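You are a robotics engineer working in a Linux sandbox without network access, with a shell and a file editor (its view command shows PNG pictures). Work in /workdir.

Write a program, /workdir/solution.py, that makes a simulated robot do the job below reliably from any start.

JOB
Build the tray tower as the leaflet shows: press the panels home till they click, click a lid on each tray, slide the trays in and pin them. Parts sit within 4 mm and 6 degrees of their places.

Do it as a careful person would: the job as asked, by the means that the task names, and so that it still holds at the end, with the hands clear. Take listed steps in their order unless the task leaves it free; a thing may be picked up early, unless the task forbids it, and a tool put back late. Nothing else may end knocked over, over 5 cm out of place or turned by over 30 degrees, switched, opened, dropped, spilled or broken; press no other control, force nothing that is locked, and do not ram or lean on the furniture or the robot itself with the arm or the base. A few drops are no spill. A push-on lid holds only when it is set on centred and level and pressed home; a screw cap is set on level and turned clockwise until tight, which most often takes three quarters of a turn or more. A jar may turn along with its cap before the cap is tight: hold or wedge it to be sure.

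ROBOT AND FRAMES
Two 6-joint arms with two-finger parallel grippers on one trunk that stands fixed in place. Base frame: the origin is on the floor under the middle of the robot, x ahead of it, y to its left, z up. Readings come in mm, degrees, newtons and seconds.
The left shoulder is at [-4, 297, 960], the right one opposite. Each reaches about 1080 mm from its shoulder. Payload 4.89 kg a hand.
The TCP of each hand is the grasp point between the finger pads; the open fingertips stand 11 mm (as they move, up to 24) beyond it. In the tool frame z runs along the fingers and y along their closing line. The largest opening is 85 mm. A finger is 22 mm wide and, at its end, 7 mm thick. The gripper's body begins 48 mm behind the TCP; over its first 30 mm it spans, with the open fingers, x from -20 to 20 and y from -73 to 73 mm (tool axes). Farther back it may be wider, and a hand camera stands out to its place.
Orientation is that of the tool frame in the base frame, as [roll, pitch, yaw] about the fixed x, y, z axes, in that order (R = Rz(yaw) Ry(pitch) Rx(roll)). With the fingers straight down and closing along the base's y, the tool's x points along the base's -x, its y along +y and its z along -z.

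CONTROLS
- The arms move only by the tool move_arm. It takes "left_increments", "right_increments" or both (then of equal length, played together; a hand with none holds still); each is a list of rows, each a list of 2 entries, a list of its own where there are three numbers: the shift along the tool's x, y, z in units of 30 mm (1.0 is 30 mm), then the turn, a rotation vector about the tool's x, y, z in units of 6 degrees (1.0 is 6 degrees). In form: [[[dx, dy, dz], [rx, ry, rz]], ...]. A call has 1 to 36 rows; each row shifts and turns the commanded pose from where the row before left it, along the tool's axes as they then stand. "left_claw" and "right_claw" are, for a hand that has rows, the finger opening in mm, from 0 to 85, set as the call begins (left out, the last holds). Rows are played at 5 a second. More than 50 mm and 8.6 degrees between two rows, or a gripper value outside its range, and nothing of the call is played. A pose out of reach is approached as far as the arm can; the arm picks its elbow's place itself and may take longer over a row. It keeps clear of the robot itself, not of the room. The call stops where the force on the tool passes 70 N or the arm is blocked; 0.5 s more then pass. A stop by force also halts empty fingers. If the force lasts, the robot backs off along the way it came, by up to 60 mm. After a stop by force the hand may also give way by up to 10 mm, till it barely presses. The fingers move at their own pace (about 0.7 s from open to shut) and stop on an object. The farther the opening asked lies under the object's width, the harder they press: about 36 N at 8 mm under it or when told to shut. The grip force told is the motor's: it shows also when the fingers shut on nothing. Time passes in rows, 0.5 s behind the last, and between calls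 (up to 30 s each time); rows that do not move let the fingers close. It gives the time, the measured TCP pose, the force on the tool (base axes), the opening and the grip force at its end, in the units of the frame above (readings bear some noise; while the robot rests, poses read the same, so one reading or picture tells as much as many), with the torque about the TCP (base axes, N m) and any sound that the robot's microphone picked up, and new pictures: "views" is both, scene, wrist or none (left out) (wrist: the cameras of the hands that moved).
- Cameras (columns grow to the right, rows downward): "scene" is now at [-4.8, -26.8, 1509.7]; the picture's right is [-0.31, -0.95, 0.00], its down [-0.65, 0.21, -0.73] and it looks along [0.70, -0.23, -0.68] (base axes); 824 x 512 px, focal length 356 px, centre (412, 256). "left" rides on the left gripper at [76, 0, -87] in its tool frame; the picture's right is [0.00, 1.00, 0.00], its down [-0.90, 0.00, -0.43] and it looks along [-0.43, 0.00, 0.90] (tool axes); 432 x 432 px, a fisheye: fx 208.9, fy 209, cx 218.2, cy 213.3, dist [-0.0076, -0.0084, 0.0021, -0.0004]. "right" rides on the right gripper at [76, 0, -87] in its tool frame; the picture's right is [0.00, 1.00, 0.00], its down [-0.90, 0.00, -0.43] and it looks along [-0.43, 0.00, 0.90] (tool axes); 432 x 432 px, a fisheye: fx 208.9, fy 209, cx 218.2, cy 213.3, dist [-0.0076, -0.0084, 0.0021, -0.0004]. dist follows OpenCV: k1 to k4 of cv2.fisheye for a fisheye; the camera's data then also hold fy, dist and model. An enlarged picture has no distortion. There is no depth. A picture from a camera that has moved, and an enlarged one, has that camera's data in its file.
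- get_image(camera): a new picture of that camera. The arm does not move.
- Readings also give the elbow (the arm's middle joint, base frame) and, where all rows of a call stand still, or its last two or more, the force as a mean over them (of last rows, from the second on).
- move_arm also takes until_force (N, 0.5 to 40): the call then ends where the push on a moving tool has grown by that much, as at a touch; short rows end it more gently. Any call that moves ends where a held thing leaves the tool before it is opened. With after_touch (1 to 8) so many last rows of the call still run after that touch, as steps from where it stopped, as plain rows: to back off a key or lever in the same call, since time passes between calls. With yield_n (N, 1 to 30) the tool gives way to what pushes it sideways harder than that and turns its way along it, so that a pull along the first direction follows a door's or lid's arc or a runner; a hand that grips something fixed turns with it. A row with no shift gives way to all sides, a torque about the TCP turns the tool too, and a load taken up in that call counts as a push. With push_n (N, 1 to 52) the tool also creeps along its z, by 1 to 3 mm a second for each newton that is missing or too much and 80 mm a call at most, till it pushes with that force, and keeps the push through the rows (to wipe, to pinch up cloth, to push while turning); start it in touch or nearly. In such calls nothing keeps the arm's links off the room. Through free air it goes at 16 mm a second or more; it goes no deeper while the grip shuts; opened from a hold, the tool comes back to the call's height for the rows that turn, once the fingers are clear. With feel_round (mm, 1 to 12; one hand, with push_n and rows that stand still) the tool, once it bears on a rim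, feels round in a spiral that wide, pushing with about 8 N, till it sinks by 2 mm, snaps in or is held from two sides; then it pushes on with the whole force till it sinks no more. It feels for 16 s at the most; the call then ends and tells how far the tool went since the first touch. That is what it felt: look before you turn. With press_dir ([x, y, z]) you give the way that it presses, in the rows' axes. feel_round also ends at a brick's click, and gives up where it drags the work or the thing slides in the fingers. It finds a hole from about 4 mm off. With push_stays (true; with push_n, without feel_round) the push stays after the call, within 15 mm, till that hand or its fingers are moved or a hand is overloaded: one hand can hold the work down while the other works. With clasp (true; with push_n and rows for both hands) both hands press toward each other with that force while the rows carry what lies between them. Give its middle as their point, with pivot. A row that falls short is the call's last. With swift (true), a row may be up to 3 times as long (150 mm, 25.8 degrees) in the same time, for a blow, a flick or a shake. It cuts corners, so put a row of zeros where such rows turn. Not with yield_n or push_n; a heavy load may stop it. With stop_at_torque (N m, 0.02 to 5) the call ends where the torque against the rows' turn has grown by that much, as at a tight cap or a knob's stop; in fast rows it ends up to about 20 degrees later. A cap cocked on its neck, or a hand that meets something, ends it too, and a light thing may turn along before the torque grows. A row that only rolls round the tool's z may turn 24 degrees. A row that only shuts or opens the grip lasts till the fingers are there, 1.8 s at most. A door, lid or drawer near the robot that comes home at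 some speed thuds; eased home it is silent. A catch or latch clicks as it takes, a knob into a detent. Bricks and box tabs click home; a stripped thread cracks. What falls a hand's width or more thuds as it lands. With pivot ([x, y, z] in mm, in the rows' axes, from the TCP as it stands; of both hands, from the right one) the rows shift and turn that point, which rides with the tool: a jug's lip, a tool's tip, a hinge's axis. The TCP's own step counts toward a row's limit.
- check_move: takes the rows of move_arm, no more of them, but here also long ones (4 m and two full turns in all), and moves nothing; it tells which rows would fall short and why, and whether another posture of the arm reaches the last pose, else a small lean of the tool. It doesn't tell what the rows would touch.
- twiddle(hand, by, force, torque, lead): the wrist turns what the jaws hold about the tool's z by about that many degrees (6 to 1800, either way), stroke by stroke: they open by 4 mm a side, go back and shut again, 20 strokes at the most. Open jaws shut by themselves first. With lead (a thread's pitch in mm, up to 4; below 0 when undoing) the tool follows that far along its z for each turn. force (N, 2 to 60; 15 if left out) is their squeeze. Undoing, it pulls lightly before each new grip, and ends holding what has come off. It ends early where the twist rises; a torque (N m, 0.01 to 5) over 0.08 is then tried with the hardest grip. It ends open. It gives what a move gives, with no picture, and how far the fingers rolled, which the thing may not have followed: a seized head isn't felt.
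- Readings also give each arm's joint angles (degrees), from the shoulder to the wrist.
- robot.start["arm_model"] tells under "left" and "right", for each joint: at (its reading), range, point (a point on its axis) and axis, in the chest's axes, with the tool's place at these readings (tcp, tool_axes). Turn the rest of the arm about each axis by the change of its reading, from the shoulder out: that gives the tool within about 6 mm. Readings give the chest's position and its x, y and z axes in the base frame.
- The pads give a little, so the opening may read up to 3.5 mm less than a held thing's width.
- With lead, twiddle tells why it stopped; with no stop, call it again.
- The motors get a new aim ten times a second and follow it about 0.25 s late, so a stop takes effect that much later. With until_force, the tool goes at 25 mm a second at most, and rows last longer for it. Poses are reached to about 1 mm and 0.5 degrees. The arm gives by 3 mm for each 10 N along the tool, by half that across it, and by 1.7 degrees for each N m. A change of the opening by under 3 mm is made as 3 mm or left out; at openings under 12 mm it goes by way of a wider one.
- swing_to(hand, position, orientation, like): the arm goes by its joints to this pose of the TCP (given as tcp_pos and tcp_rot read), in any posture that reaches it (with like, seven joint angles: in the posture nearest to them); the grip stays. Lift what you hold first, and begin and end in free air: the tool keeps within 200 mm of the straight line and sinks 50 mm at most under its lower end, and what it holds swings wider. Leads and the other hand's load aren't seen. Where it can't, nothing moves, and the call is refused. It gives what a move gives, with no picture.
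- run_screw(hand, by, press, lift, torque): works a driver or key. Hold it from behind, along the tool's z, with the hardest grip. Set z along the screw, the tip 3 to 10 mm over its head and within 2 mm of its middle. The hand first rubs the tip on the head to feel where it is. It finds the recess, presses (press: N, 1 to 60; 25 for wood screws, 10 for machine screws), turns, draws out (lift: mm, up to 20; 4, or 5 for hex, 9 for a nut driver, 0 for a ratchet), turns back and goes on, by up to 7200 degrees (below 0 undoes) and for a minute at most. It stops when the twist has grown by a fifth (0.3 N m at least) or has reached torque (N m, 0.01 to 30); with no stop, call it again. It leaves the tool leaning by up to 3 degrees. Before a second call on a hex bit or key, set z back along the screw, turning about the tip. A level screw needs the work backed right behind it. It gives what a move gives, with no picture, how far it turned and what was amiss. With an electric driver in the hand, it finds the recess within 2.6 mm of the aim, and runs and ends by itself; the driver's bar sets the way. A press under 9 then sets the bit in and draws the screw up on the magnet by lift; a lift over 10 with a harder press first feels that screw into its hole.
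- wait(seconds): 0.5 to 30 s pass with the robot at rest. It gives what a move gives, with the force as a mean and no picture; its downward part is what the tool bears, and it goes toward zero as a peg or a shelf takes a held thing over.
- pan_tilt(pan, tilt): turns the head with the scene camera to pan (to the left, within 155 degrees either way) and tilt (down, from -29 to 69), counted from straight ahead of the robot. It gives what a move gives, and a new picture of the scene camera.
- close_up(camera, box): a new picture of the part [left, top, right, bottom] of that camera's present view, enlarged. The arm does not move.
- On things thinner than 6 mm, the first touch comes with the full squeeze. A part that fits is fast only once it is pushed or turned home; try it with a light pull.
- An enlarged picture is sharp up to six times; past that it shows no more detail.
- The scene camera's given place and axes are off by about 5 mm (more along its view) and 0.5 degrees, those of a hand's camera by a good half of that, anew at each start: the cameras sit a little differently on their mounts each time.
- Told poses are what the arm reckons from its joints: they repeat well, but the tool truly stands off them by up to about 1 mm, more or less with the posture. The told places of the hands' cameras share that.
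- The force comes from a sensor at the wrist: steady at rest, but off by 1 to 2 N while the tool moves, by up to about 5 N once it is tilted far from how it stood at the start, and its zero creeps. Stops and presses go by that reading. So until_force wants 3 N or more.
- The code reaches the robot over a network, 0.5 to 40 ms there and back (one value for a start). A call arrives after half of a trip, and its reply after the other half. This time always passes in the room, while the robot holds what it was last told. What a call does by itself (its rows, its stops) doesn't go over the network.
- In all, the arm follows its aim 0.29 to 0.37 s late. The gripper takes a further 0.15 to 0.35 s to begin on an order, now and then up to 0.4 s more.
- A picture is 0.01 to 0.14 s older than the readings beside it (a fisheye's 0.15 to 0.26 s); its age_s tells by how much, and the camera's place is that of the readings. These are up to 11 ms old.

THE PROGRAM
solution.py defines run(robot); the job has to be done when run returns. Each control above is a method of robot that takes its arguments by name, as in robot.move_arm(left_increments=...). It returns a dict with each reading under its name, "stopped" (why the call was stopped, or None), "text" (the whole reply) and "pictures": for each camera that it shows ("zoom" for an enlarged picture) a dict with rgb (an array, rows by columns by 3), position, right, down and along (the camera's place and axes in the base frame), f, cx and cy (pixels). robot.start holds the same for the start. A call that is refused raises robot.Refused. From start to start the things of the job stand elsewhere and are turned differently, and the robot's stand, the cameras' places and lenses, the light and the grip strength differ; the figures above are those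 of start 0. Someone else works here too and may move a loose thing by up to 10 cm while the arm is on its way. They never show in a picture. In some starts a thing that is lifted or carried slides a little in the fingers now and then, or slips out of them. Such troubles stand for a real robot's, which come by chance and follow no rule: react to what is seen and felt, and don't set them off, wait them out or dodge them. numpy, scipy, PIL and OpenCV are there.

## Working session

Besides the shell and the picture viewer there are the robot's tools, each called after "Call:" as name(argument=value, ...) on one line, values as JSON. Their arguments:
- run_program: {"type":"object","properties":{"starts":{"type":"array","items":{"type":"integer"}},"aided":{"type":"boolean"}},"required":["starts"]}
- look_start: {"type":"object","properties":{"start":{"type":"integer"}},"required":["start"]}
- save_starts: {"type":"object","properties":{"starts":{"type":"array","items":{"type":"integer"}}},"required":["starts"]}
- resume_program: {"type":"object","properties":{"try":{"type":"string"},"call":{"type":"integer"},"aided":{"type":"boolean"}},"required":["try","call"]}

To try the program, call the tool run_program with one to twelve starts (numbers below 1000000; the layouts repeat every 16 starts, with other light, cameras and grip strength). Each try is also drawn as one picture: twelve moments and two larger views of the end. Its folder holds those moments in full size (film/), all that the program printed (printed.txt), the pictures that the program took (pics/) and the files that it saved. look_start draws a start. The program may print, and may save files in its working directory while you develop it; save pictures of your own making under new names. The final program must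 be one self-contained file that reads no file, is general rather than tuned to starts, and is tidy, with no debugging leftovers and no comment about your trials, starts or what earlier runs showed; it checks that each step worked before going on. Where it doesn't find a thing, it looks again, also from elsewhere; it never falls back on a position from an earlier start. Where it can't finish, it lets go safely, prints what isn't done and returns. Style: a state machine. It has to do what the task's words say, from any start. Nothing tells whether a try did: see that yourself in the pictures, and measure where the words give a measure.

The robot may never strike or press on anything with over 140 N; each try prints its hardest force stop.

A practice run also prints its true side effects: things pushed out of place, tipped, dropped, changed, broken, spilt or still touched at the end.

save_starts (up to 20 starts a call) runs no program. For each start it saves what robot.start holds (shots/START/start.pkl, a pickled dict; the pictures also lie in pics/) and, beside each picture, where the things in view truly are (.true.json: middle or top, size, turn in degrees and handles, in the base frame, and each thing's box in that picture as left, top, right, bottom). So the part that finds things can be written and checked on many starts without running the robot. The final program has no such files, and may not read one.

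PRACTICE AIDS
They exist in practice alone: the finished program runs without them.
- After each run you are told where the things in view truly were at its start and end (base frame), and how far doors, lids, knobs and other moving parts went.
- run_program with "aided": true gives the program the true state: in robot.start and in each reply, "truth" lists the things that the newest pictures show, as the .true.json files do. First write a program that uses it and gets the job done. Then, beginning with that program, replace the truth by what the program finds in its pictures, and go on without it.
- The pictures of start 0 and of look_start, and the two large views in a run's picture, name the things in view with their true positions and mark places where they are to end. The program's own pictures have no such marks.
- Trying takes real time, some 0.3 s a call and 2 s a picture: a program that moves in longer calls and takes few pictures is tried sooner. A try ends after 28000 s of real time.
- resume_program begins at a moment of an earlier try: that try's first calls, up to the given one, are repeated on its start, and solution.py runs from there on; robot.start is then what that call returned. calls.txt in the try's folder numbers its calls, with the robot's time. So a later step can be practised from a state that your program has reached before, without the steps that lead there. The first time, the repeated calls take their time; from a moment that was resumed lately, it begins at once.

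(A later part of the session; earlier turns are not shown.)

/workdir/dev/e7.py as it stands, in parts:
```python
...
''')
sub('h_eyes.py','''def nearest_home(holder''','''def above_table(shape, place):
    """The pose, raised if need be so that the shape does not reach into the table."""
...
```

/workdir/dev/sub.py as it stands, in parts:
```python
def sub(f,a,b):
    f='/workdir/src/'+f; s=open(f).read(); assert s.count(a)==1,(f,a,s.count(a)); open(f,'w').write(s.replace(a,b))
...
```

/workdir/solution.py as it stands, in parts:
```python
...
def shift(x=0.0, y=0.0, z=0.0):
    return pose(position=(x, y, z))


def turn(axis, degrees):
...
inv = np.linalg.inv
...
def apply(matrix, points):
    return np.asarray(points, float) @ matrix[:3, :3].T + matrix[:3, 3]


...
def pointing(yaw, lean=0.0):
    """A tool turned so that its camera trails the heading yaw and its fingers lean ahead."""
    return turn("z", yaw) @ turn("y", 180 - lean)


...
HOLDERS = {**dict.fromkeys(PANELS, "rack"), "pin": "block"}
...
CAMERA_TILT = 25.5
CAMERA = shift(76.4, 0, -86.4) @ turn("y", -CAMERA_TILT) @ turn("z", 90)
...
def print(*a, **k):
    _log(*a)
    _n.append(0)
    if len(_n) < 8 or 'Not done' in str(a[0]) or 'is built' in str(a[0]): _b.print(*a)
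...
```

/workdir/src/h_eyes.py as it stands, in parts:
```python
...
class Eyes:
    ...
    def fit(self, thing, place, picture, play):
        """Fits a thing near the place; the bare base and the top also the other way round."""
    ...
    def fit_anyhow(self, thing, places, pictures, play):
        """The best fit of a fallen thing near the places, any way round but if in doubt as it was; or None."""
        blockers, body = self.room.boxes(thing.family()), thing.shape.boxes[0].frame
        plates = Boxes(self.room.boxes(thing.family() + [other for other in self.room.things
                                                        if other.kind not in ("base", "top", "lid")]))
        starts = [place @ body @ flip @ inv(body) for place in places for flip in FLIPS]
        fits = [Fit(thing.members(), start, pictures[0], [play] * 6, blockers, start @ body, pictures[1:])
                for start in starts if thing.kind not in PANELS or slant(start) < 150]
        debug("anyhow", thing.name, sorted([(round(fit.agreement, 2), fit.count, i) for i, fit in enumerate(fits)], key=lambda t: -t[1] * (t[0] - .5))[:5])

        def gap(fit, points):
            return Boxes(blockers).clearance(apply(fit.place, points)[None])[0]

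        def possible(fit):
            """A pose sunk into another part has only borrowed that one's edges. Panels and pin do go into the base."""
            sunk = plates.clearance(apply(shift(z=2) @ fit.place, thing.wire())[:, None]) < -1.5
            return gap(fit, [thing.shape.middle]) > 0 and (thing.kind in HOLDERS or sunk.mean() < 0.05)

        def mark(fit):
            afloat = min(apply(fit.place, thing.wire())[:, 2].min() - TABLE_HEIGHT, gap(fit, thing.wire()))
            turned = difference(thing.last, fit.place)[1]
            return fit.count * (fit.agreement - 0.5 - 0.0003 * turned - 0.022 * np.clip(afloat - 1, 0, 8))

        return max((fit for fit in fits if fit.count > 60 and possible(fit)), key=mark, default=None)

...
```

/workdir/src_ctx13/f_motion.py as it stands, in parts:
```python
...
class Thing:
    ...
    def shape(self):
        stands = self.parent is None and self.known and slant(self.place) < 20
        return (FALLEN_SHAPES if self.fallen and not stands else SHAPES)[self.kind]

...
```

```bash
cd /workdir && ls runs | tail -5; ls runs/050* | head -30; cat dev/lg.sh; cat src/b_parts.py | sed -n 1,246p
```

```text
048_start305
048_start307
050_start305
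050_start307
050_start401
runs/050_start305:
calls.txt
f001.pkl
f002.pkl
f003.pkl
f004.pkl
f005.pkl
f006.pkl
f007.pkl
f009.pkl
f010.pkl
f011.pkl
f012.pkl
f014.pkl
f015.pkl
f016.pkl
f017.pkl
f019.pkl
f020.pkl
f021.pkl
f022.pkl
f024.pkl
f025.pkl
f027.pkl
f028.pkl
f029.pkl
f030.pkl
f032.pkl
f033.pkl
f035.pkl
#!/bin/bash
# lg.sh RUN : the log without routine lines
cut -c1-${W:-190} /workdir/runs/$1/log.txt | sed 's/np.float64//g; s/\([0-9]\.[0-9][0-9]\)[0-9]*/\1/g' | grep -v "^   \(cal\|find\|table\|locate\|holder\|down\|press\|grip\|lift\|anyhow\|slide\|--\|midway\|calibrated\) \|^ *$"


# ---------------------------------------------------------------- the parts

UP = AXES[2]
TINTS = {  # weights on the contrasts in R, G and B that tell a part from what lies round it; the stronger set counts
    "white": [(0.0, 0.3, 0.7)], "wood": [(0.5, 0.6, -0.1)], "black": [(-0.4, -0.3, -0.3)],
    "grey": [(-2.0, 0.0, 2.0), (-0.2, -0.2, -0.2)], "steel": [(0.0, 0.3, 0.7), (-0.4, -0.3, -0.3)],
    "teal": [(-1.0, 0.7, 0.3)], "purple": [(0.3, -1.2, 0.9)], "green": [(-0.8, 1.1, -0.3)],
    "yellow": [(0.5, 0.5, -1.0)], "red": [(1.0, -0.7, -0.3)], "blue": [(-0.8, 0.0, 0.8)],
    "brown": [(2.0, 0.0, -2.0), (-0.4, -0.3, -0.3)],
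}


class Shape:
    """A part's solid boxes, and points on those of its edges that show in pictures."""

    def __init__(self):
        self.boxes = []
        self.coloured = []
        self.rows = []

    def solid(self, box, tint=None):
        self.boxes.append(box)
        if tint:
            self.coloured.append((box, tint))

    def point(self, place, tangent, face_a, face_b, tint, outline_only=False, bulge=0.0):
        self.rows.append(np.r_[place, unit(tangent), face_a, face_b, TINTS[tint][0], TINTS[tint][-1],
                               outline_only, bulge])

    def edge(self, start, end, face_a, face_b, tint, outline_only=False, bulge=0.0, spacing=2.5):
        start, end = np.array(start, float), np.array(end, float)
        count = max(2, int(np.linalg.norm(end - start) / spacing))
        for share in (np.arange(count) + 0.5) / count:
            self.point(start + share * (end - start), end - start, face_a, face_b, tint, outline_only, bulge)

    def rectangle(self, xs, ys, z, tint, trim=0.7, face=UP, sense=1, **options):
        """The rim of a level face; sense -1 makes it the rim of a hole."""
        for side in (0, 1):
            out = (2 * side - 1) * sense
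            self.edge((xs[side], ys[0] + trim, z), (xs[side], ys[1] - trim, z), face, (out, 0, 0), tint, **options)
            self.edge((xs[0] + trim, ys[side], z), (xs[1] - trim, ys[side], z), face, (0, out, 0), tint, **options)

    def block(self, xs, ys, zs, tint, radius=0.0, outline_only=False):
        """A solid box whose upright corners may be rounded."""
        self.solid(Box(xs, ys, zs), tint)
        self.rectangle(xs, ys, zs[1], tint, radius + 0.7, outline_only=outline_only)
        if tint != "wood":   # shaded wood looks like the table
            self.rectangle(xs, ys, zs[0], tint, radius + 0.7, face=-UP, outline_only=True)
        if not radius:
            for i, j in itertools.product((0, 1), repeat=2):
                self.edge((xs[i], ys[j], zs[0] + 0.7), (xs[i], ys[j], zs[1] - 0.7),
                          (2 * i - 1, 0, 0), (0, 2 * j - 1, 0), tint, outline_only)

    def circle(self, centre, radius, tint, face=UP, sense=1, painted=False, count=16, **options):
        for angle in np.linspace(0, 2 * np.pi, count, endpoint=False):
            out = np.array([np.cos(angle), np.sin(angle), 0])
            side = 0.01 * out - face if painted else sense * out
            self.point(np.array(centre) + radius * out, np.cross(UP, out), face, side, tint, **options)

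    def rod(self, radius, zs, tint, spacing):
        """An upright cylinder. Its outline lies wherever its side turns away from the camera."""
        self.solid(Box(around(0, 0.7 * radius), around(0, 0.7 * radius), zs), tint)
        for bulge in (radius, -radius):
            self.edge((0, 0, zs[0] + 2), (0, 0, zs[1] - 2), UP, UP, tint, bulge=bulge, spacing=spacing)

    def done(self):
        table = np.array(self.rows)
        self.points, self.tangents, self.face_a, self.face_b = np.split(table[:, :12], 4, axis=1)
        self.tints = table[:, 12:18].reshape(-1, 2, 3)
        self.outline_only, self.bulge = table[:, 18] > 0, table[:, 19]
        self.wire = np.vstack([box.wire(max(12, box.half.max() / 10)) for box in self.boxes])
        self.middle = (self.wire.min(axis=0) + self.wire.max(axis=0)) / 2
        return self


def around(middle, half):
    return middle - half, middle + half


BASE_HEIGHT = 18.0
PANEL_HEIGHT = 132.0     # between the shoulders
PANEL_THICKNESS = 6.0
FOOT_TAB = 11.5
HEAD_TAB = 7.5
PANEL_X = 31.0
PIN_Y = -52.0
TRAY_HOLE_Y = -62.5
TRAY_HEIGHT = 14.0
LID_LIP = 3.8
LID_PLATE = 6.0
LID_HEIGHT = 14.5
TOP_PLATE = 8.0
TOP_HEIGHT = 28.0
RAILS = (4.0, 36.0, 68.0, 100.0)   # their upper faces, over the base
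PIN_LENGTH = 140.0
PIN_HEAD = 16.0
TABLE_HEIGHT = 740.0
TABLE_SIZE = (790.0, 833.0)   # front to back, wall to left edge


def base_shape():
    """Origin under its middle; the trays enter from -y, the purple side stands at +x."""
    shape = Shape()
    shape.block((-60, 60), (-80, 80), (0, BASE_HEIGHT), "white", radius=10)
    for xs, ys in ((around(0, 20.4), around(58.5, 3.4)), (around(PANEL_X, 3.4), around(10, 30.4)),
                   (around(-PANEL_X, 3.4), around(-15, 12.4)), (around(-PANEL_X, 3.4), around(35, 12.4))):
        shape.rectangle(xs, ys, BASE_HEIGHT - 0.8, "white", sense=-1)
    shape.circle((47, 10, BASE_HEIGHT), 5, "purple", painted=True)
    shape.circle((-47, 10, BASE_HEIGHT), 5, "teal", painted=True)
    return shape.done()


def panel_shape(half_width, tint, tabs, rail_side, fallen=False):
    """Origin in the middle of the lower shoulder; x runs through the panel. A fallen one shows its tabs and rails."""
    shape = Shape()
    shape.block((-3, 3), (-half_width, half_width), (0, PANEL_HEIGHT), tint, outline_only=fallen)
    for ys, root, tip in [((-15, 15), PANEL_HEIGHT, PANEL_HEIGHT + HEAD_TAB)] + [(ys, 0, -FOOT_TAB) for ys in tabs]:
        taper = tip - 2.5 * np.sign(tip)
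        if fallen:
            shape.block((-3, 3), ys, sorted((root, taper)), tint, outline_only=True)
            shape.block((-1, 1), (ys[0] + 2, ys[1] - 2), sorted((taper, tip)), tint, outline_only=True)
        else:
            shape.solid(Box((-3, 3), ys, (root, tip)))
    for side in () if fallen else (1, -1):   # a held panel is seen edge on: only the edges across it tell how it sits
        for y, z, half, face in ((half_width, 0, 2.2, -UP), (half_width, PANEL_HEIGHT, 2.2, UP),
                                 (15, PANEL_HEIGHT, 2, UP), (13, PANEL_HEIGHT + HEAD_TAB, 0.6, UP)):
            shape.edge((-half, side * y, z), (half, side * y, z), face, (0, side, 0), tint, spacing=half / 4)
    for rail in RAILS if rail_side else ():
        shape.block(sorted((3 * rail_side, 8 * rail_side)), (-half_width, half_width), (rail - 4, rail), tint,
                    outline_only=True)
        for z, face in ((rail, UP), (rail - 4, -UP)) if fallen else ():
            shape.edge((8 * rail_side, 4 - half_width, z), (8 * rail_side, half_width - 4, z), face, face, tint,
                       spacing=5)
    return shape.done()


def top_shape():
    """Origin on its underside, midway between the side slots."""
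    shape = Shape()
    shape.block((-41.7, 41.7), (-44.8, 53.8), (0, TOP_PLATE), "white", radius=4)
    for xs, ys in ((around(0, 15.4), around(48.5, 3.4)), (around(PANEL_X, 3.4), around(0, 15.4)),
                   (around(-PANEL_X, 3.4), around(0, 15.4))):
        shape.rectangle(xs, ys, TOP_PLATE, "white", sense=-1)
        shape.rectangle(xs, ys, 0, "white", face=-UP, sense=-1)
    shape.solid(Box((-7, 7), (-22, 22), (TOP_PLATE, TOP_HEIGHT)))
    return shape.done()


def tray_shape(tint):
    """Origin under the middle of its body; the handle points to -y."""
    shape = Shape()
    shape.block((-27, 27), (-44, 44), (0, TRAY_HEIGHT), tint, radius=4, outline_only=True)
    shape.block((-13, 13), (-74, -44), (0, TRAY_HEIGHT), tint, outline_only=True)
    shape.edge((-12, -74, TRAY_HEIGHT), (12, -74, TRAY_HEIGHT), UP, (0, -1, 0), tint)
    shape.circle((0, TRAY_HOLE_Y, TRAY_HEIGHT - 2), 4.5, tint, sense=-1)
    return shape.done()


def lid_shape():
    """Origin under its middle."""
    shape = Shape()
    shape.block((-27, 27), (-44, 44), (LID_LIP, LID_PLATE), "white", radius=4, outline_only=True)
    shape.solid(Box((-24, 24), (-41, 41), (0, LID_LIP)))
    shape.solid(Box((-6, 6), (-18, 18), (LID_PLATE, LID_HEIGHT)))
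    for end in (1, -1):   # what shows of it between the fingers that hold its tray
        for y, half in ((44, 11), (18, 4)):
            shape.edge((-half, end * y, LID_PLATE), (half, end * y, LID_PLATE), UP, (0, end, 0), "white",
                       spacing=half / 3)
    return shape.done()


def rack_shape():
    shape = Shape()
    shape.block((-110, 110), (-55, 55), (0, 18), "wood", radius=6)
    return shape.done()


def pin_block_shape():
    shape = Shape()
    shape.block((-30, 30), (-30, 30), (0, 45), "wood", radius=5)
    return shape.done()


def pin_shape():
    """Origin at its tip."""
    shape = Shape()
    shape.rod(3, (0, PIN_LENGTH - PIN_HEAD), "steel", spacing=5)
    shape.rod(9, (PIN_LENGTH - PIN_HEAD, PIN_LENGTH), "black", spacing=1.5)
    shape.circle((0, 0, 0.5), 2.5, "steel", face=-UP, count=32, outline_only=True)
    shape.circle((0, 0, PIN_LENGTH - PIN_HEAD), 9, "black", face=-UP, count=24, outline_only=True)
    shape.circle((0, 0, PIN_LENGTH - 1), 8.5, "black", count=24, outline_only=True)
    return shape.done()


def leaflet_shape():
    """Origin in the middle of its foot; it leans back toward +x."""
    shape = Shape()
    board = turn("y", -60.5)
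    shape.solid(Box((0, 301), (-210, 210), (-6, 0), board))
    shape.coloured += [(Box((4, 40), (-210, 210), (0, 2)), "white"), (Box((-30, -4), (-210, 210), (0, 2)), "brown"),
                       (Box((-4, 24), (-290, -226), (0, 2)), "brown")]
    shape.solid(Box((0, 160), (-210, 210), (0, 4)))
    corners = apply(board, [(0, -210, 0), (301, -210, 0), (301, 210, 0), (0, 210, 0)])
    for start, end in zip(corners, np.roll(corners, -1, axis=0)):
        out = unit(np.cross(end - start, board[:3, 2]))
        shape.edge(start, end, board[:3, 2], 0.01 * out - board[:3, 2], "white", spacing=8)
    return shape.done()


def table_shape():
    """Origin on its top, at the front corner by the wall; x runs to the back, y to the left."""
    shape = Shape()
    depth, width = TABLE_SIZE
    shape.solid(Box((0, depth), (0, width), (-25, -1)))
    shape.edge((0, 0, 0), (depth, 0, 0), UP, (0, -0.01, -1), "brown", spacing=8)
    shape.edge((0, width, 0), (depth, width, 0), UP, (0, 0.01, -1), "brown", spacing=8)
    shape.edge((0, 0, 0), (0, width, 0), UP, (-0.01, 0, -1), "white", spacing=8)
    return shape.done()


TRAYS = ("green", "yellow", "red", "blue")   # from the bottom up, as in the leaflet
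PANEL_BUILDS = {"back": (34, "grey", [(-20, 20)], 0), "purple": (45, "purple", [(-30, 30)], -1),
                "teal": (45, "teal", [(-37, -13), (13, 37)], 1)}
PANELS = tuple(PANEL_BUILDS)
SHAPES = {
    "base": base_shape(), "top": top_shape(), "lid": lid_shape(), "rack": rack_shape(),
    "block": pin_block_shape(), "pin": pin_shape(), "leaflet": leaflet_shape(), "table": table_shape(),
    **{kind: panel_shape(*build) for kind, build in PANEL_BUILDS.items()},
    **{colour: tray_shape(colour) for colour in TRAYS},
}
FALLEN_SHAPES = SHAPES | {kind: panel_shape(*build, fallen=True) for kind, build in PANEL_BUILDS.items()}
NEARLY_SYMMETRIC = {"top": shift(y=9) @ turn("z", 180), "base": turn("z", 180)}
LOOSE = PANELS + TRAYS + ("top", "lid", "pin")
HOLDERS = {**dict.fromkeys(PANELS, "rack"), "pin": "block"}
IN_HOLDER = {"back": flat(0, 0, 18, 90), "purple": shift(85, 0, 18), "teal": shift(-85, 0, 18), "pin": shift(z=5)}
ON_TRAY = shift(z=TRAY_HEIGHT - LID_LIP)
IN_TOWER = {
    "back": flat(0, 58.5, BASE_HEIGHT, 90),
    "purple": flat(PANEL_X, 10, BASE_HEIGHT, 0),
    "teal": flat(-PANEL_X, 10, BASE_HEIGHT, 0),
    "top": shift(0, 10, BASE_HEIGHT + PANEL_HEIGHT),
    "pin": shift(0, PIN_Y, BASE_HEIGHT + RAILS[-1] + TRAY_HEIGHT + PIN_HEAD - PIN_LENGTH),
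    **{colour: shift(0, PIN_Y - TRAY_HOLE_Y, BASE_HEIGHT + rail) for colour, rail in zip(TRAYS, RAILS)},
}
```

```bash
cd /workdir && W=170 dev/lg.sh 050_start401 | grep -n "lid 3\|thud\|move \|DROP\|drop" | tail -50
```

```text
70:   DROP lid 3 330 [566.6 247.9 856.2]
72:   move yellow None left (0, 26, 40, 1.0, False, (0, 0, 10), None) 13.84 16.00 
73:     * move_arm None ['heard: thud']
81:   move lid 3 yellow left (0, 12, 29, 0.0, False, (0, 0, 10), None) 30.00 20.00 
82:pick: the lid 3 is not where it was
83:   hunt lid 3 ((0.05), 336, array([564.75, 251.51, 747.84]), (0.75)) #60.0
84:   hunt lid 3 ((0.29), 221, array([630.02, 532.52, 906.39]), (153.27)) #64.0
85:   hunt lid 3 ((0.06), 258, array([551.44, 254.75, 741.1 ]), (173.58)) #67.0
86:   hunt lid 3 ((0.10), 149, array([558.51, 271.25, 727.64]), (168.31)) #70.1
87:   hunt lid 3 ((0.43), 299, array([661.18, 520.56, 908.38]), (14.54)) #75.0
88:   hunt lid 3 ((0.20), 87, array([557.22, 261.4 , 733.18]), (171.41)) #78.0
89:   hunt lid 3 None 
90:search: cannot find: lid 3
91:   hunt lid 3 ((1.0), 103, array([740.63, 453.91, 736.68]), (173.30)) #85.0
92:   examine lid 3 3 None 
93:   hunt lid 3 ((0.07), 320, array([564.01, 258.87, 746.6 ]), (0.67)) #89.0
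94:   hunt lid 3 ((0.73), 189, array([742.19, 450.98, 768.02]), (162.25)) #92.0
95:   examine lid 3 3 None 
96:   hunt lid 3 ((0.08), 159, array([558.44, 270.41, 728.5 ]), (168.82)) #95.1
97:   hunt lid 3 ((0.41), 302, array([658.74, 517.41, 909.4 ]), (16.36)) #100.0
98:   hunt lid 3 ((0.31), 93, array([567.04, 254.23, 749.86]), (12.27)) #103.0
99:   hunt lid 3 ((0.54), 101, array([638.91, 544.79, 904.34]), (122.89)) #108.0
100:search: cannot find: lid 3
101:   hunt lid 3 ((0.53), 171, array([606.59, 458.45, 784.54]), (60.02)) #111.0
102:   hunt lid 3 ((0.37), 211, array([629.38, 533.69, 904.81]), (165.62)) #115.0
103:   hunt lid 3 ((0.07), 258, array([548.82, 256.25, 739.22]), (173.03)) #118.0
104:   hunt lid 3 ((0.13), 136, array([572.61, 271.27, 730.62]), (170.74)) #121.1
105:   hunt lid 3 ((0.40), 206, array([663.36, 521.26, 904.69]), (152.81)) #126.0
106:   hunt lid 3 ((0.98), 136, array([980.11, 287.2 , 738.33]), (171.96)) #129.0
107:   examine lid 3 3 ((1.0), 141, array([979.71, 287.83, 739.  ]), (175.76)) #130.0
108:   move lid 4 yellow left (0, 36, 53, 2.0, False, (0, 0, 10), None) 15.33 20.00 
118:   move yellow base left (15, 26, 40, 2.5, False, (0, 0, 10), None) 17.58 16.00 
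123:   move lid 1 red left (20, 36, 53, 4.0, False, (0, 0, 10), None) -1.28 12.45 
133:   move red None left (30, 36, 53, 6.0, False, (0, 0, 10), None) 17.62 30.00 
141:   move red base left (15, 26, 40, 2.5, False, (0, 0, 10), None) 13.34 16.00 
149:   hunt lid 3 None 
150:   hunt lid 3 ((0.38), 212, array([629.06, 538.1 , 910.82]), (38.72)) #168.0
151:   hunt lid 3 ((0.0), 174, array([977.39, 280.71, 734.02]), (175.76)) #171.0
152:   hunt lid 3 ((0.45), 148, array([578.53, 522.75, 765.91]), (110.11)) #174.1
153:   hunt lid 3 ((0.0), 86, array([984.94, 283.21, 740.88]), (175.76)) #179.0
154:   hunt lid 3 ((0.0), 238, array([983.79, 274.24, 749.3 ]), (176.51)) #182.0
155:   hunt lid 3 ((0.52), 166, array([632.54, 551.28, 914.08]), (40.09)) #187.0
156:search: cannot find: lid 3
157:   hunt lid 3 ((0.40), 191, array([631.22, 535.25, 905.25]), (149.96)) #192.0
158:   hunt lid 3 ((0.30), 197, array([634.9 , 534.66, 914.9 ]), (150.11)) #196.0
159:   hunt lid 3 ((0.60), 142, array([660.98, 465.5 , 774.48]), (147.55)) #199.0
160:   examine lid 3 3 ((0.36), 121, array([654.04, 462.93, 771.16]), (148.40)) #200.0
161:   hunt lid 3 None 
162:   hunt lid 3 ((0.37), 189, array([661.54, 522.9 , 902.22]), (167.59)) #208.0
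163:   hunt lid 3 ((0.52), 184, array([666.78, 486.93, 800.2 ]), (51.06)) #211.0
```

```bash
cd /workdir && cut -c1-200 runs/050_start401/log.txt | sed 's/np.float64//g; s/\([0-9]\.[0-9][0-9]\)[0-9]*/\1/g' | awk '/DROP lid 3/{f=1} f{print; n++} n>50{exit}'; ls runs/050_start401/film | head -20; cat dev/drop.py dev/drop5.py
```

```text
   DROP lid 3 330 [566.6 247.9 856.2]
carry: the left hand was stopped on its way: the held thing left the tool (induced)
   
   -- RECOVER 429.00 
   -- SEARCH 433.00 
   locate block [ 0.   -0.   -0.75  0.  ] 0.00 0.00 0 [inf inf inf] #52.0
   locate yellow [ 1.15 -2.05  0.   -1.06] 0.79 0.81 129 [0.32 0.67 0.33] #52.1
   locate red [-0.55  0.27  0.21 -1.24] 0.83 0.83 29 [2.08 0.57 2.16] #52.2
   locate blue [ 1.01  0.01 -1.03 -0.28] 0.91 0.92 108 [0.55 0.53 0.37] #52.3
   locate leaflet [ 2.42 -0.71 -1.44  0.16] 1.00 1.00 54 [1.75 0.71 0.55] #52.4
   locate base [0.18 0.02 0.25 0.14] 0.86 0.89 241 [0.13 0.42 0.13] #52.5
   locate lid 4 [ 0.66  0.07 -0.19  0.01] 1.00 1.00 102 [0.36 1.16 0.65] #52.6
   locate table [-2.33  4.51 -3.01 -0.24] 0.62 0.62 89 [1.33 1.63 0.17] #52.7
   find lid 3 (array([562.72, 251.6 ]), (-8.35)) 
   -- PLAN 437.80 
   move yellow None left (0, 26, 40, 1.0, False, (0, 0, 10), None) 13.84 16.00 
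   -- PICK 437.80 
   locate yellow [ 0.29 -1.05  0.88 -1.  ] 0.81 0.78 104 [0.06 0.17 0.07] #54.0
   grip 26.10 [-0.1  0.4 -0.8] 
     * move_arm None ['heard: thud']
   lift 26.10 [ 0.2  0.9 -1.1] 
   -- CARRY 458.00 
   load yellow firm [-0.13  0.89 -0.46  0.01  0.58 -0.03] 1.00 1.00 1.00 33 #55.0
   -- LAY 463.00 
   lag 0.05 
   down [ 0.14  0.22 15.33] [ 0.1 -0.5 -0.1] 
   lag 0.55 
   down [ 0.54  0.22 11.13] [ 0.4 -0.3  0.1] 
   lag 0.67 
   down [0.54 0.22 6.73] [0.  0.  0.4] 
   lag 0.55 
   down [0.54 0.22 1.93] [ 0.2 -0.1  0.2] 
   lag 0.56 
   down [ 0.54  0.32 -0.27] [ 0.3 -0.2  0.4] 
   lag -0.00 
   down [ 0.64  0.32 -0.67] [0.7 0.  3.5] 
   -- RELEASE 473.40 
   -- CHECK 477.90 
   locate yellow [-0.55  0.12 -0.09  0.25] 0.93 0.94 82 [0.07 0.2  0.08] #56.0
   -- PLAN 477.90 
   move lid 3 yellow left (0, 12, 29, 0.0, False, (0, 0, 10), None) 30.00 20.00 
   -- PICK 477.90 
   locate lid 3 [-4.39 -3.58 -0.   -1.11] 0.05 0.04 86 [0.64 0.33 0.92] #58.0
pick: the lid 3 is not where it was
   
   -- RECOVER 482.70 
   -- SEARCH 486.80 
   holder pin 1.00 1.00 68 [-0.05  0.04 -0.08 -0.   -0.01 -0.  ] #59.0
   locate block [-0.73 -0.37 -0.64  0.17] 0.98 0.99 97 [1.38 1.29 1.63] #59.1
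   locate yellow [-0.02 -1.09  0.68  0.47] 0.72 0.76 120 [0.74 0.27 0.52] #59.2
   locate red [ 1.24  1.71  0.12 -0.4 ] 0.77 0.79 128 [1.07 0.32 0.56] #59.3
00_0s.png
01_68s.png
02_116s.png
03_163s.png
04_258s.png
05_407s.png
06_624s.png
07_817s.png
08_1016s.png
09_1189s.png
10_1471s.png
11_1817s.png


# dev: induced drops.  DROPS: name -> list of path lengths (mm) after which the thing is let go
DROPS = {}
_play = Hand.play
def _dplay(self, path, gap=None, still=1, free=True, **o):
    path = list(path)
    if self.load is not getattr(self, '_held', None):
        self._held, self._way = self.load, 0.0
        key = self.load and (self.load.name if self.load.name in DROPS else self.load.kind)
        self._limit = DROPS[key].pop(0) if DROPS.get(key) else None
    if self.load and self._limit is not None and gap is None:
        last = self.aim
        for i, tool in enumerate(path):
            self._way += np.linalg.norm(tool[:3, 3] - last[:3, 3]); last = tool
            if self._way > self._limit:
                if i > 1: _play(self, path[:i - 1], still=0, free=False)
                w = self.gap
                _play(self, path[max(i - 1, 0):i + 3], gap=w + 5, still=2)
                _play(self, [], gap=0)
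                _log('   DROP', self.load.name, self._limit, self.place[:3, 3])
                self._limit = None
                return 'the held thing left the tool (induced)'
    return _play(self, path, gap, still, free, **o)
Hand.play = _dplay
DROPS = {'lid': [150, None, 330, None], 'top': [260], 'yellow': [200], 'pin': [300]}
```

```bash
cd /workdir && cat src/f_motion.py
```

```text
# ---------------------------------------------------------------- what is where, and moving among it

class Setback(Exception):
    """A step did not go as planned."""


class NoWay(Setback):
    """A hand has no clear way to a pose; it has not moved."""


class Thing:
    """A part. It stands by itself, or rides on its parent: another part or a hand."""

    def __init__(self, name, kind=None):
        self.name, self.kind = name, kind or name
        self.parent, self.offset, self.children = None, None, []
        self.doubt = 0.0     # how far its place may be off
        self.last = None     # where it was before it went missing
        self.losses = 0      # how often it has gone missing since it was last picked up
        self.fallen = False  # it lies or leans anyhow, or was picked up so
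        self.fitted = False  # it has been checked in its final seat

    @property
    def shape(self):
        stands = self.parent is None and self.known and slant(self.place) < 20
        return (FALLEN_SHAPES if self.fallen and not stands else SHAPES)[self.kind]

    @property
    def place(self):
        return self.offset if self.parent is None else self.parent.place @ self.offset

    @property
    def root(self):
        return self.parent.root if isinstance(self.parent, Thing) else self

    @property
    def known(self):
        return self.root.offset is not None

    def put(self, offset, parent=None):
        if isinstance(self.parent, Thing):
            self.parent.children.remove(self)
        self.parent, self.offset = parent, None if offset is None else squared(offset)
        if isinstance(parent, Thing):
            parent.children.append(self)

    @property
    def middle(self):
        return apply(self.place, self.shape.middle)

    def go_missing(self):
        self.last, self.losses = self.place, self.losses + 1
        self.put(None)

    @contextmanager
    def imagined(self, offset, parent=None):
        before = self.offset, self.parent
        self.put(offset, parent)
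        try:
            yield
        finally:
            self.put(*before)

    def family(self):
        return [self] + [thing for child in self.children for thing in child.family()]

    def members(self):
        """The shapes of this part and of all that rides on it, with their poses in its frame."""
        return [(self.shape, EYE)] + [(shape, child.offset @ offset)
                                      for child in self.children for shape, offset in child.members()]

    def wire(self):
        return np.vstack([apply(offset, shape.wire) for shape, offset in self.members()])

    def boxes(self, grow=0.0):
        return placed_boxes(self.shape, self.place.tobytes(), grow)


@lru_cache(maxsize=500)
def placed_boxes(shape, place, grow):
    return [box.placed(np.frombuffer(place).reshape(4, 4), grow) for box in shape.boxes]


class Room:
    """The table with the wall at its right edge, and the things on it."""

    def __init__(self, things):
        self.table = Thing("table")
        self.things = things
        self.bumps = []   # tool poses at which a travelling hand met something

    def standing(self):
        """The things that stand on the table by themselves."""
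        return [thing for thing in self.things if thing.parent is None and thing.known]

    def missing(self):
        return [thing for thing in self.things if thing.parent is None and not thing.known]

    def fallen(self):
        """The things that lie or lean anyhow, the uppermost first."""
        return sorted((thing for thing in self.standing() if thing.fallen), key=lambda thing: -thing.middle[2])

    def boxes(self, without=(), grow=0.0):
        return [box for thing in self.things if thing.known and thing not in without for box in thing.boxes(grow)]

    def keep_out(self):
        """The next table and the back of this one; all of it, as long as something tall has not been found."""
        depth, width = TABLE_SIZE
        zones = [Box((0, depth), (width + 15, 2 * width), (-20, 150)),
                 Box((depth - 40, depth), (0, 2 * width), (0, 900))]
        missing = {thing.kind for thing in self.missing()}
        if missing & {"rack", "block", "base"} or (missing & set(HOLDERS) and not self.fallen()):
            zones.append(Box((30, depth), (0, width), (-20, 185)))
        if "leaflet" in missing:
            zones.append(Box((430, depth), (150, width), (0, 280)))
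        return [zone.placed(self.table.place) for zone in zones]

    def margins(self, hand, tools, gap, load=None, ignore=(), beside=(), zones=True):
        """For each tool pose, the room to spare before the arm, the hand or its load meets a limit.

        load is a thing with its pose in the tool frame. Things in ignore count for nothing; those in beside
        are worked on: the load may touch them, the pads may graze them, and the rest of the hand may come close.
        """
        tools = np.asarray(tools)
        joints, spare, balls = hand.arm.solve(tools)
        low, high = hand.arm.limits.T
        centres, radii = balls[..., :3], balls[0, :, 3]
        to_table = inv(self.table.place)
        on_table = apply(to_table, centres)
        margins = [3 * np.minimum(joints - low - 4, high - joints - 4).min(axis=1), spare - 7,
                   3 * (62 - np.abs(joints[:, 4] - 90)),
                   (on_table[..., 1] - radii - 7 - self.table.doubt).min(axis=1),
                   (on_table[..., 2] - radii - 30).min(axis=1),
                   (np.hypot(centres[..., 0], centres[..., 1]) - radii - 130).min(axis=1)]
        if np.min(margins) < -25:
            return np.min(margins, axis=0)

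        points, slack = gripper_points(round(gap))
        touching = slack < 2
        pads = np.flatnonzero(touching)
        if load:
            wire = apply(load[1], load[0].wire())
            points, slack = np.vstack([points, wire]), np.r_[slack, np.full(len(wire), 1.5)]
            touching = np.r_[touching, np.ones(len(wire), bool)]
            ignore = list(ignore) + load[0].family()
        points = points @ tools[:, :3, :3].transpose(0, 2, 1) + tools[:, None, :3, 3]
        on_table = apply(to_table, points)
        wall = on_table[..., 1] - self.table.doubt
        margins += [np.where(touching, 4 * wall, wall - 8).min(axis=1),
                    np.where(touching, 10 * on_table[..., 2] + 35, 4 * (on_table[..., 2] - slack)).min(axis=1)]

        other = hand.other.resting_balls()
        margins += [[ball_gap(some, other, radii) - 30 for some in centres],
                    [min(ball_gap(some[::7], other) - 30, ball_gap(some[::7], own[:24]) - 12)
                     for some, own in zip(points, balls)]]

        things = [thing for thing in self.things if thing.known and thing not in ignore]
        worked_on = Boxes(box for thing in things if thing in beside for box in thing.boxes())
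        rest = Boxes([box for thing in things if thing not in beside for box in thing.boxes(thing.root.doubt)]
                     + (self.keep_out() if zones else []))
        margins += [rest.clearance(centres, radii + 12), worked_on.clearance(centres, radii + 12),
                    rest.clearance(points, slack), 4 * worked_on.clearance(points[:, ~touching], slack[~touching], 8),
                    15 * worked_on.clearance(points[:, pads], 0, 1) + 15]
        return np.min(margins, axis=0)

    def margin(self, *args, **options):
        return self.margins(*args, **options).min()

    def route(self, hand, start, goal, gap, load):
        """Tool poses from start to goal, clear of everything; None if there is no way."""
        ends = [self.margin(hand, [end], gap, load) for end in (start, goal)]
        if ends[1] < -3:
            return None

        def attempt(stops):
            path = [start]
            for stop in stops:
                leg = glide(hand.arm, path[-1], stop)
                if leg is None:
                    return None
                path += leg
            places = np.array(path)[:, :3, 3]
            if any(np.linalg.norm(place - bump[:3, 3]) < min(40, np.linalg.norm(place - places[0]))
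                   for bump in self.bumps for place in places):
                return None
            needed = np.minimum(12, np.min([end - 1.5 + 0.1 * np.linalg.norm(places - tool[:3, 3], axis=1)
                                            for end, tool in zip(ends, (start, goal))], axis=0))
            for some in (slice(2, None, 5), slice(None)):
                if len(path[some]) and np.any(self.margins(hand, path[some], gap, load) < needed[some]):
                    return None
            return path

        def raised(tool, height, back=0.0):
            toward = unit((hand.foot - tool[:3, 3]) * (1, 1, 0))
            return shift(*(back * toward + (0, 0, max(height - tool[2, 3], 0)))) @ tool

        def ways():
            yield [goal]
            top = max(start[2, 3], goal[2, 3])
            for back, rise in itertools.product((0, 50), (0, 25, 50, 80, 120, 170, 230)):
                yield [raised(start, top + rise, back), raised(goal, top + rise, back), goal]
            chance = np.random.default_rng(0)
            for _ in range(150):
                height = top + chance.uniform(0, 220)
                middle = (start[:3, 3] + goal[:3, 3]) / 2 + chance.uniform(-160, 160, 3)
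                via = shift(middle[0], middle[1], height) @ pointing(chance.uniform(-180, 180), chance.uniform(-15, 15))
                yield [raised(start, chance.uniform(start[2, 3], height), chance.choice((0, 40))), via,
                       raised(goal, chance.uniform(goal[2, 3], height), chance.choice((0, 40))), goal]

        return next(filter(None, map(attempt, ways())), None)


def ball_gap(points, balls, radii=0.0):
    """The least distance between balls round the points and other balls (x, y, z, radius)."""
    return ((cdist(points, balls[:, :3]) - balls[:, 3]).min(axis=1) - radii).min()


@lru_cache(maxsize=None)
def gripper_points(gap):
    """Points on the gripper, and the distance that each is to keep from things."""
    wires = [box.wire(8 if i < 2 else 16) for i, box in enumerate(gripper_boxes(gap))]
    return np.vstack(wires), np.hstack([np.full(len(wire), 1.5 if i < 2 else 4.0) for i, wire in enumerate(wires)])


def line(start, goal, step):
    """Evenly spaced poses on the straight way, without the start."""
    spin = Rotation.from_matrix(start[:3, :3].T @ goal[:3, :3]).as_rotvec(degrees=True)
    way = goal[:3, 3] - start[:3, 3]
    count = int(max(1, np.ceil(max(np.linalg.norm(way) / step, np.linalg.norm(spin) / min(step, 7)))))
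    return [shift(*(way * share)) @ start @ from_twist(np.r_[0, 0, 0, spin * share])
            for share in np.arange(1, count + 1) / count]


def glide(arm, start, goal):
    """Poses on the straight way that ease in and out, rolling the way round that the wrist allows."""
    axis = np.cross(start[:3, 2], goal[:3, 2])
    swing = unit(axis) * np.degrees(np.arctan2(np.linalg.norm(axis), start[:3, 2] @ goal[:3, 2]))
    roll = heading(inv(from_twist(np.r_[0, 0, 0, swing]) @ start) @ goal)
    way = goal[:3, 3] - start[:3, 3]
    if max(np.linalg.norm(way), abs(roll), np.linalg.norm(swing)) < 0.01:
        return []
    for total in (roll, roll - np.copysign(360, roll)):
        count = 1 + int(1.4 * max(np.linalg.norm(way) / 44, np.hypot(total, np.linalg.norm(swing)) / 8)) + 1
        time = np.arange(1, count + 1) / count
        path = [pose(from_twist(np.r_[0, 0, 0, swing * share])[:3, :3] @ start[:3, :3], start[:3, 3] + way * share)
                @ turn("z", total * share) for share in time - 0.45 * np.sin(2 * np.pi * time) / (2 * np.pi)]
        if np.abs(np.diff(arm.solve(np.array([start] + path))[0][:, 5])).max() < 90:
            return path
    return None


class Hand:
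    """One arm with its gripper and camera."""

    def __init__(self, name, link, room):
        self.name, self.link, self.room = name, link, room
        start = link.robot.start
        self.arm = Arm(start["arm_model"][name], np.array(start["chest position"]))
        self.foot = self.arm.foot * self.arm.mirror
        self.lens = Picture(start["pictures"][name])
        self.correction = EYE
        self.calibrated = False
        self.usable = True
        self.aim = self.place
        self.rest, self.rest_balls = None, None
        self.other = None
        self.load = None
        self.pinch = None   # the point, in the tool frame, about which the load can swing

    @property
    def place(self):
        reading = self.link.reading
        return pose(Rotation.from_euler("xyz", reading[self.name + "_tcp_rot"], degrees=True).as_matrix(),
                    reading[self.name + "_tcp_pos"])

    @property
    def gap(self):
        return float(np.clip(self.link.reading[self.name + "_finger_gap"], 0, OPEN))

    @property
    def force(self):
        return np.array(self.link.reading[self.name + "_ft_force"])

    def carrying(self):
        return self.load and (self.load, self.load.offset)

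    def balls(self, tool):
        body = [np.r_[apply(tool, centre), radius] for centre, radius in
                (((0, 0, -10), 62), ((0, 0, -70), 78), ((80, 0, -100), 30))]
        return np.vstack([self.arm.solve(tool)[2], body])

    def resting_balls(self):
        """The room that this arm takes up while the other one works."""
        return self.balls(self.place) if self.rest is None else self.rest_balls

    def rests_at(self, tool):
        self.rest, self.rest_balls = tool, self.balls(tool)

    def play(self, path, gap=None, still=1, free=True, **options):
        """Runs through the poses. Returns why the robot stopped, or None. free: the tool touches nothing."""
        path = list(path)
        path += [path[-1] if path else self.aim] * still
        if gap is not None:
            options[self.name + "_claw"] = float(np.clip(gap, 0, OPEN))
        stopped = None
        while path and not stopped:
            rows = []
            for tool in path[:36]:
                twist = to_twist(inv(self.aim) @ tool)
                rows.append([(twist[:3] / 30).tolist(), (twist[3:] / 6).tolist()])
                self.aim = tool
            path = path[36:]
            stopped = self.link.call("move_arm", **{self.name + "_increments": rows}, **options)["stopped"]
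        distance, angle = difference(self.aim, self.place)
        if stopped or "push_n" in options or (free and (distance > 3 or angle > 1.2)):
            self.aim = self.place
        elif free:
            self.aim = self.aim @ from_twist(0.25 * to_twist(inv(self.aim) @ self.place))
        return stopped

    def slide_by(self, way, step=5.0, **options):
        """Shifts the tool in a straight line, maybe in touch with something."""
        return self.play(line(self.aim, shift(*way) @ self.aim, step), free=False, **options)

    def settle(self, goal, point):
        """Creeps up on the goal until the point, given in the tool frame, is where it belongs."""
        self.play(line(self.aim, goal, 5))
        for _ in range(4):
            miss = apply(goal, point) - apply(self.place, point)
            if np.linalg.norm(miss * (1, 1, 0.5)) < 0.3:
                return
            self.play([shift(*(0.8 * miss)) @ self.aim], free=False)

    def travel(self, goal, gap=None):
        """Goes to the goal round everything that is known."""
        if gap is not None and gap < self.gap - 10:
            self.play([], gap)
        for _ in range(2):
            path = self.room.route(self, self.aim, goal, max(gap or 0, self.gap), self.carrying())
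            if path is None:
                raise NoWay(f"the {self.name} hand finds no clear way")
            stopped = self.play(path[1:], gap)
            if stopped:
                if "left the tool" not in stopped:
                    self.room.bumps.append(self.place)
                raise Setback(f"the {self.name} hand was stopped on its way: {stopped}")
            distance, angle = difference(goal, self.place)
            if distance < 3 and angle < 1.5:
                return
        raise Setback(f"the {self.name} hand does not get to its goal")

    def rise(self, height):
        """Goes straight up until the hand and its load are this high over the table, if the arm reaches."""
        lowest = self.aim[2, 3] - 25
        if self.load:
            lowest = min(lowest, apply(self.load.place, self.load.wire())[:, 2].min())
        if lowest < TABLE_HEIGHT + height:
            path = line(self.aim, shift(z=TABLE_HEIGHT + height - lowest) @ self.aim, 15)
            margins = np.array([self.room.margin(self, [tool], self.gap, ignore=self.room.things, zones=False)
                                for tool in path])
            self.play(itertools.compress(path, np.cumprod(margins > min(0, margins[0] - 2))))

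    def face(self, point, views, bearing=None, above=15.0):
        """Goes to the first of the views of the point that it can reach: (yaw, pitch, distance) of the camera.

        The yaw counts from the bearing, or else from the line between the shoulder and the point. The point comes
        to lie the given angle above the picture's middle, away from the fingers.
        """
        if bearing is None:
            bearing = np.degrees(np.arctan2(point[1] - self.foot[1], point[0] - self.foot[0]))
        for yaw, pitch, distance in views:
            tool = pointing(bearing + yaw, pitch + above - CAMERA_TILT)
            sight = tool @ CAMERA @ turn("x", above)
            tool = shift(*(point - distance * sight[:3, 2] - sight[:3, 3])) @ tool
            if self.room.margin(self, [tool], self.gap, self.carrying()) > 10:
                with suppress(NoWay):
                    self.travel(tool)
                    return True
        return False

    def picture(self, points=None):
        """The whole picture of this hand's camera, or an enlarged one of the points."""
        self.lens.frame = self.place @ CAMERA @ self.correction
        boxes = [box.placed(self.place, 1.5) for box in gripper_boxes(self.gap)[:-1]]
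        return Picture(self.link.picture(self.name, self.lens, points), self.correction, boxes,
                       self.other.resting_balls())


class Link:
    """The calls to the robot, with its latest readings and the clicks that it has heard."""

    def __init__(self, robot):
        self.robot = robot
        self.reading = dict(robot.start)
        self.clicks = 0

    def call(self, control, **arguments):
        try:
            reply = getattr(self.robot, control)(**arguments)
        except self.robot.Refused as refusal:
            raise Setback(f"{control} was refused: {refusal}") from refusal
        self.reading.update(reply)
        self.clicks += sum(text.count("snap") + text.count("click")
                           for text in reply["text"].splitlines() if text.startswith("heard"))
        return reply

    def picture(self, camera, view, points):
        if points is None:
            return self.call("get_image", camera=camera)["pictures"][camera]
        pixels = view.project(points)
        size = np.array(view.rgb.shape[1::-1])
        reach = size if view.bend is None else 0.85 * view.focal
        low = np.maximum(np.maximum(pixels.min(axis=0) - 5, view.middle - reach), 0)
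        high = np.minimum(np.minimum(pixels.max(axis=0) + 5, view.middle + reach), size - 1)
        if np.any(high - low < 12):
            raise Setback(f"the {camera} camera does not face what it is to look at")
        return self.call("close_up", camera=camera, box=np.r_[low, high].astype(int).tolist())["pictures"]["zoom"]
```

```bash
cd /workdir && for d in runs/03[0-9]_* runs/04[0-9]_*; do if [ -f $d/printed.txt ]; then n=$(grep -c "" $d/printed.txt); echo "$d: $(grep -v '^ ' $d/printed.txt | cut -c1-110 | head -4 | tr '\n' '|')"; fi; done | grep -v "^runs/[0-9_a-z]*: The tray tower is built and pinned.|$" | head -70; head -20 runs/047_start300/calls.txt | cut -c1-200
```

```text
runs/030_start20: pick: the top is not where it was|pick: the top is not held as it should be|pick: the top is not held as it should be|pick: the top is not held as it should be|
runs/030_start23: pick: the top is not where it was|pick: the top is not held as it should be|pick: the top is not held as it should be|pick: the top is not held as it should be|
runs/031_start20: pick: the top is not where it was|pick: the lid 2 is not held as it should be|pick: the lid 2 is not where it was|pick: the lid 2 is not held as it should be|
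runs/031_start23: Not done: green|
runs/032_start20: pick: the lid 2 is not held as it should be|pick: the lid 2 is not held as it should be|
runs/032_start26: pick: the lid 2 is not where it was|carry: the right hand was stopped on its way: stopped in row 11 (right hand): the held thing left the tool; th|pick: the lid 3 is not held as it should be|pick: the top is not where it was|
runs/032_start29: 
runs/033_start68: press: the lid 3 does not click home|pick: the lid 4 does not come up|The tray tower is built and pinned.|
runs/034_start70: pick: the lid 3 is not where it was|The tray tower is built and pinned.|
runs/034_start73: pick: the lid 1 is not held as it should be|The tray tower is built and pinned.|
runs/035_start76: press: the lid 1 does not click home|pick: the lid 3 does not come up|check: the lid 4 is not where it was|The tray tower is built and pinned.|
runs/035_start78: pick: the back does not come up|pick: the green does not come up|The tray tower is built and pinned.|
runs/035_start79: press: the teal does not click home|The tray tower is built and pinned.|
runs/035_start80: pick: the back does not come up|pick: the back is not where it was|pick: the back is not where it was|pick: the back is not where it was|
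runs/035_start81: survey: the right hand was stopped on its way: stopped in row 10 (right hand): the arm was blocked; the comman|carry: the left hand was stopped on its way: stopped in row 21 (left hand): the held thing left the tool; the |plan: no hand gets at the back part|plan: no hand gets at the back part|
runs/035_start82: pick: the top is not held as it should be|pick: the top does not come up|carry: the right hand was stopped on its way: stopped in row 4 (right hand): the held thing left the tool; the|The tray tower is built and pinned.|
runs/035_start83: carry: the right hand was stopped on its way: stopped in row 26 (right hand): the held thing left the tool; th|pick: the lid 2 is not where it was|The tray tower is built and pinned.|
runs/035_start84: carry: the right hand was stopped on its way: stopped in row 5 (right hand): the held thing left the tool; the|The tray tower is built and pinned.|
runs/036_start81: survey: the right hand was stopped on its way: stopped in row 10 (right hand): the arm was blocked; the comman|The tray tower is built and pinned.|
runs/041_start81: Traceback (most recent call last):|KeyError: 'left'|
runs/042_start81: Traceback (most recent call last):|NameError: name 'false' is not defined. Did you mean: 'False'?|
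runs/043_start81: search: cannot find: back|search: the left hand finds no clear way|search: the left hand finds no clear way|search: the left hand finds no clear way|
runs/044_start81: search: cannot find: back|search: the left hand finds no clear way|search: the left hand finds no clear way|search: the left hand finds no clear way|
runs/045_start81: search: cannot find: back|
runs/046_start81: search: cannot find: back|pick: the back does not come up|The tray tower is built and pinned.|
runs/047_start303: press: the lid 2 does not click home|The tray tower is built and pinned.|
runs/047_start304: press: the teal does not click home|The tray tower is built and pinned.|
runs/047_start305: survey: the table is not in view|survey: the table is not in view|survey: the table is not in view|survey: the table is not in view|
runs/047_start307: pick: the fingers meet something on their way down to the lid 2|pick: the lid 2 is not where it was|carry: the right hand finds no clear way|lay: the right arm is held up as it lowers the lid 2|
runs/048_start305: survey: the table is not in view|survey: the table is not in view|survey: the table is not in view|survey: the table is not in view|
1 9.0 s move_arm
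2 11.5 s move_arm
3 11.5 s get_image
4 14.6 s move_arm
5 14.6 s get_image
6 15.7 s close_up
7 23.1 s close_up
8 27.7 s move_arm
9 27.7 s get_image
10 31.2 s move_arm
11 31.2 s get_image
12 35.7 s move_arm
13 35.8 s get_image
14 38.7 s move_arm
15 38.7 s close_up
16 43.1 s move_arm
17 43.1 s close_up
18 50.3 s move_arm
19 50.3 s close_up
20 54.6 s move_arm
```

```bash
cd /workdir/dev && cat > /tmp/e.py <<'EOF'
from sub import *
sub('h_eyes.py','''        starts = [place @ body @ flip''','''        twins = [other.middle for other in self.room.things
                 if other.kind == thing.kind and other is not thing and other.known]
        starts = [place @ body @ flip''')
sub('h_eyes.py','''            return gap(fit, [thing.shape.middle]) > 0 and (thing.kind in HOLDERS or sunk.mean() < 0.05)
''','''            return (gap(fit, [thing.shape.middle]) > 0 and (thing.kind in HOLDERS or sunk.mean() < 0.05)
                    and all(np.linalg.norm(twin - apply(fit.place, thing.shape.middle)) > 13 for twin in twins))
''')
sub('f_motion.py','''        for yaw, pitch, distance in views:
            tool = pointing(bearing + yaw, pitch + above - CAMERA_TILT)
            sight = tool @ CAMERA @ turn("x", above)
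            tool = shift(*(point - distance * sight[:3, 2] - sight[:3, 3])) @ tool
            if self.room.margin''','''
        def tool_for(yaw, pitch, distance):
            tool = pointing(bearing + yaw, pitch + above - CAMERA_TILT)
            sight = tool @ CAMERA @ turn("x", above)
            return shift(*(point - distance * sight[:3, 2] - sight[:3, 3])) @ tool

        def overhangs(tool):   # should a load slip, it is to land on the table
            return self.load is not None and (inv(self.room.table.place) @ tool)[0, 3] < 60

        for tool in sorted(itertools.starmap(tool_for, views), key=overhangs):
            if self.room.margin''')
EOF
PYTHONPATH=. python3 /tmp/e.py && cd .. && python3 dev/final.py && wc -l solution.py && grep -n "debug\|induced\|DROP" solution.py | head; python3 -c "import solution; print('ok')"; cp solution.py dev/sol_051.py; rm -rf src_ctx14; cp -r src src_ctx14
```

```text
once: ['check', 'numpy', 'press', 'slide', 'thread']
unused in guesses {'score'}
undefined: set() 2648 lines
2647 solution.py
ok
```

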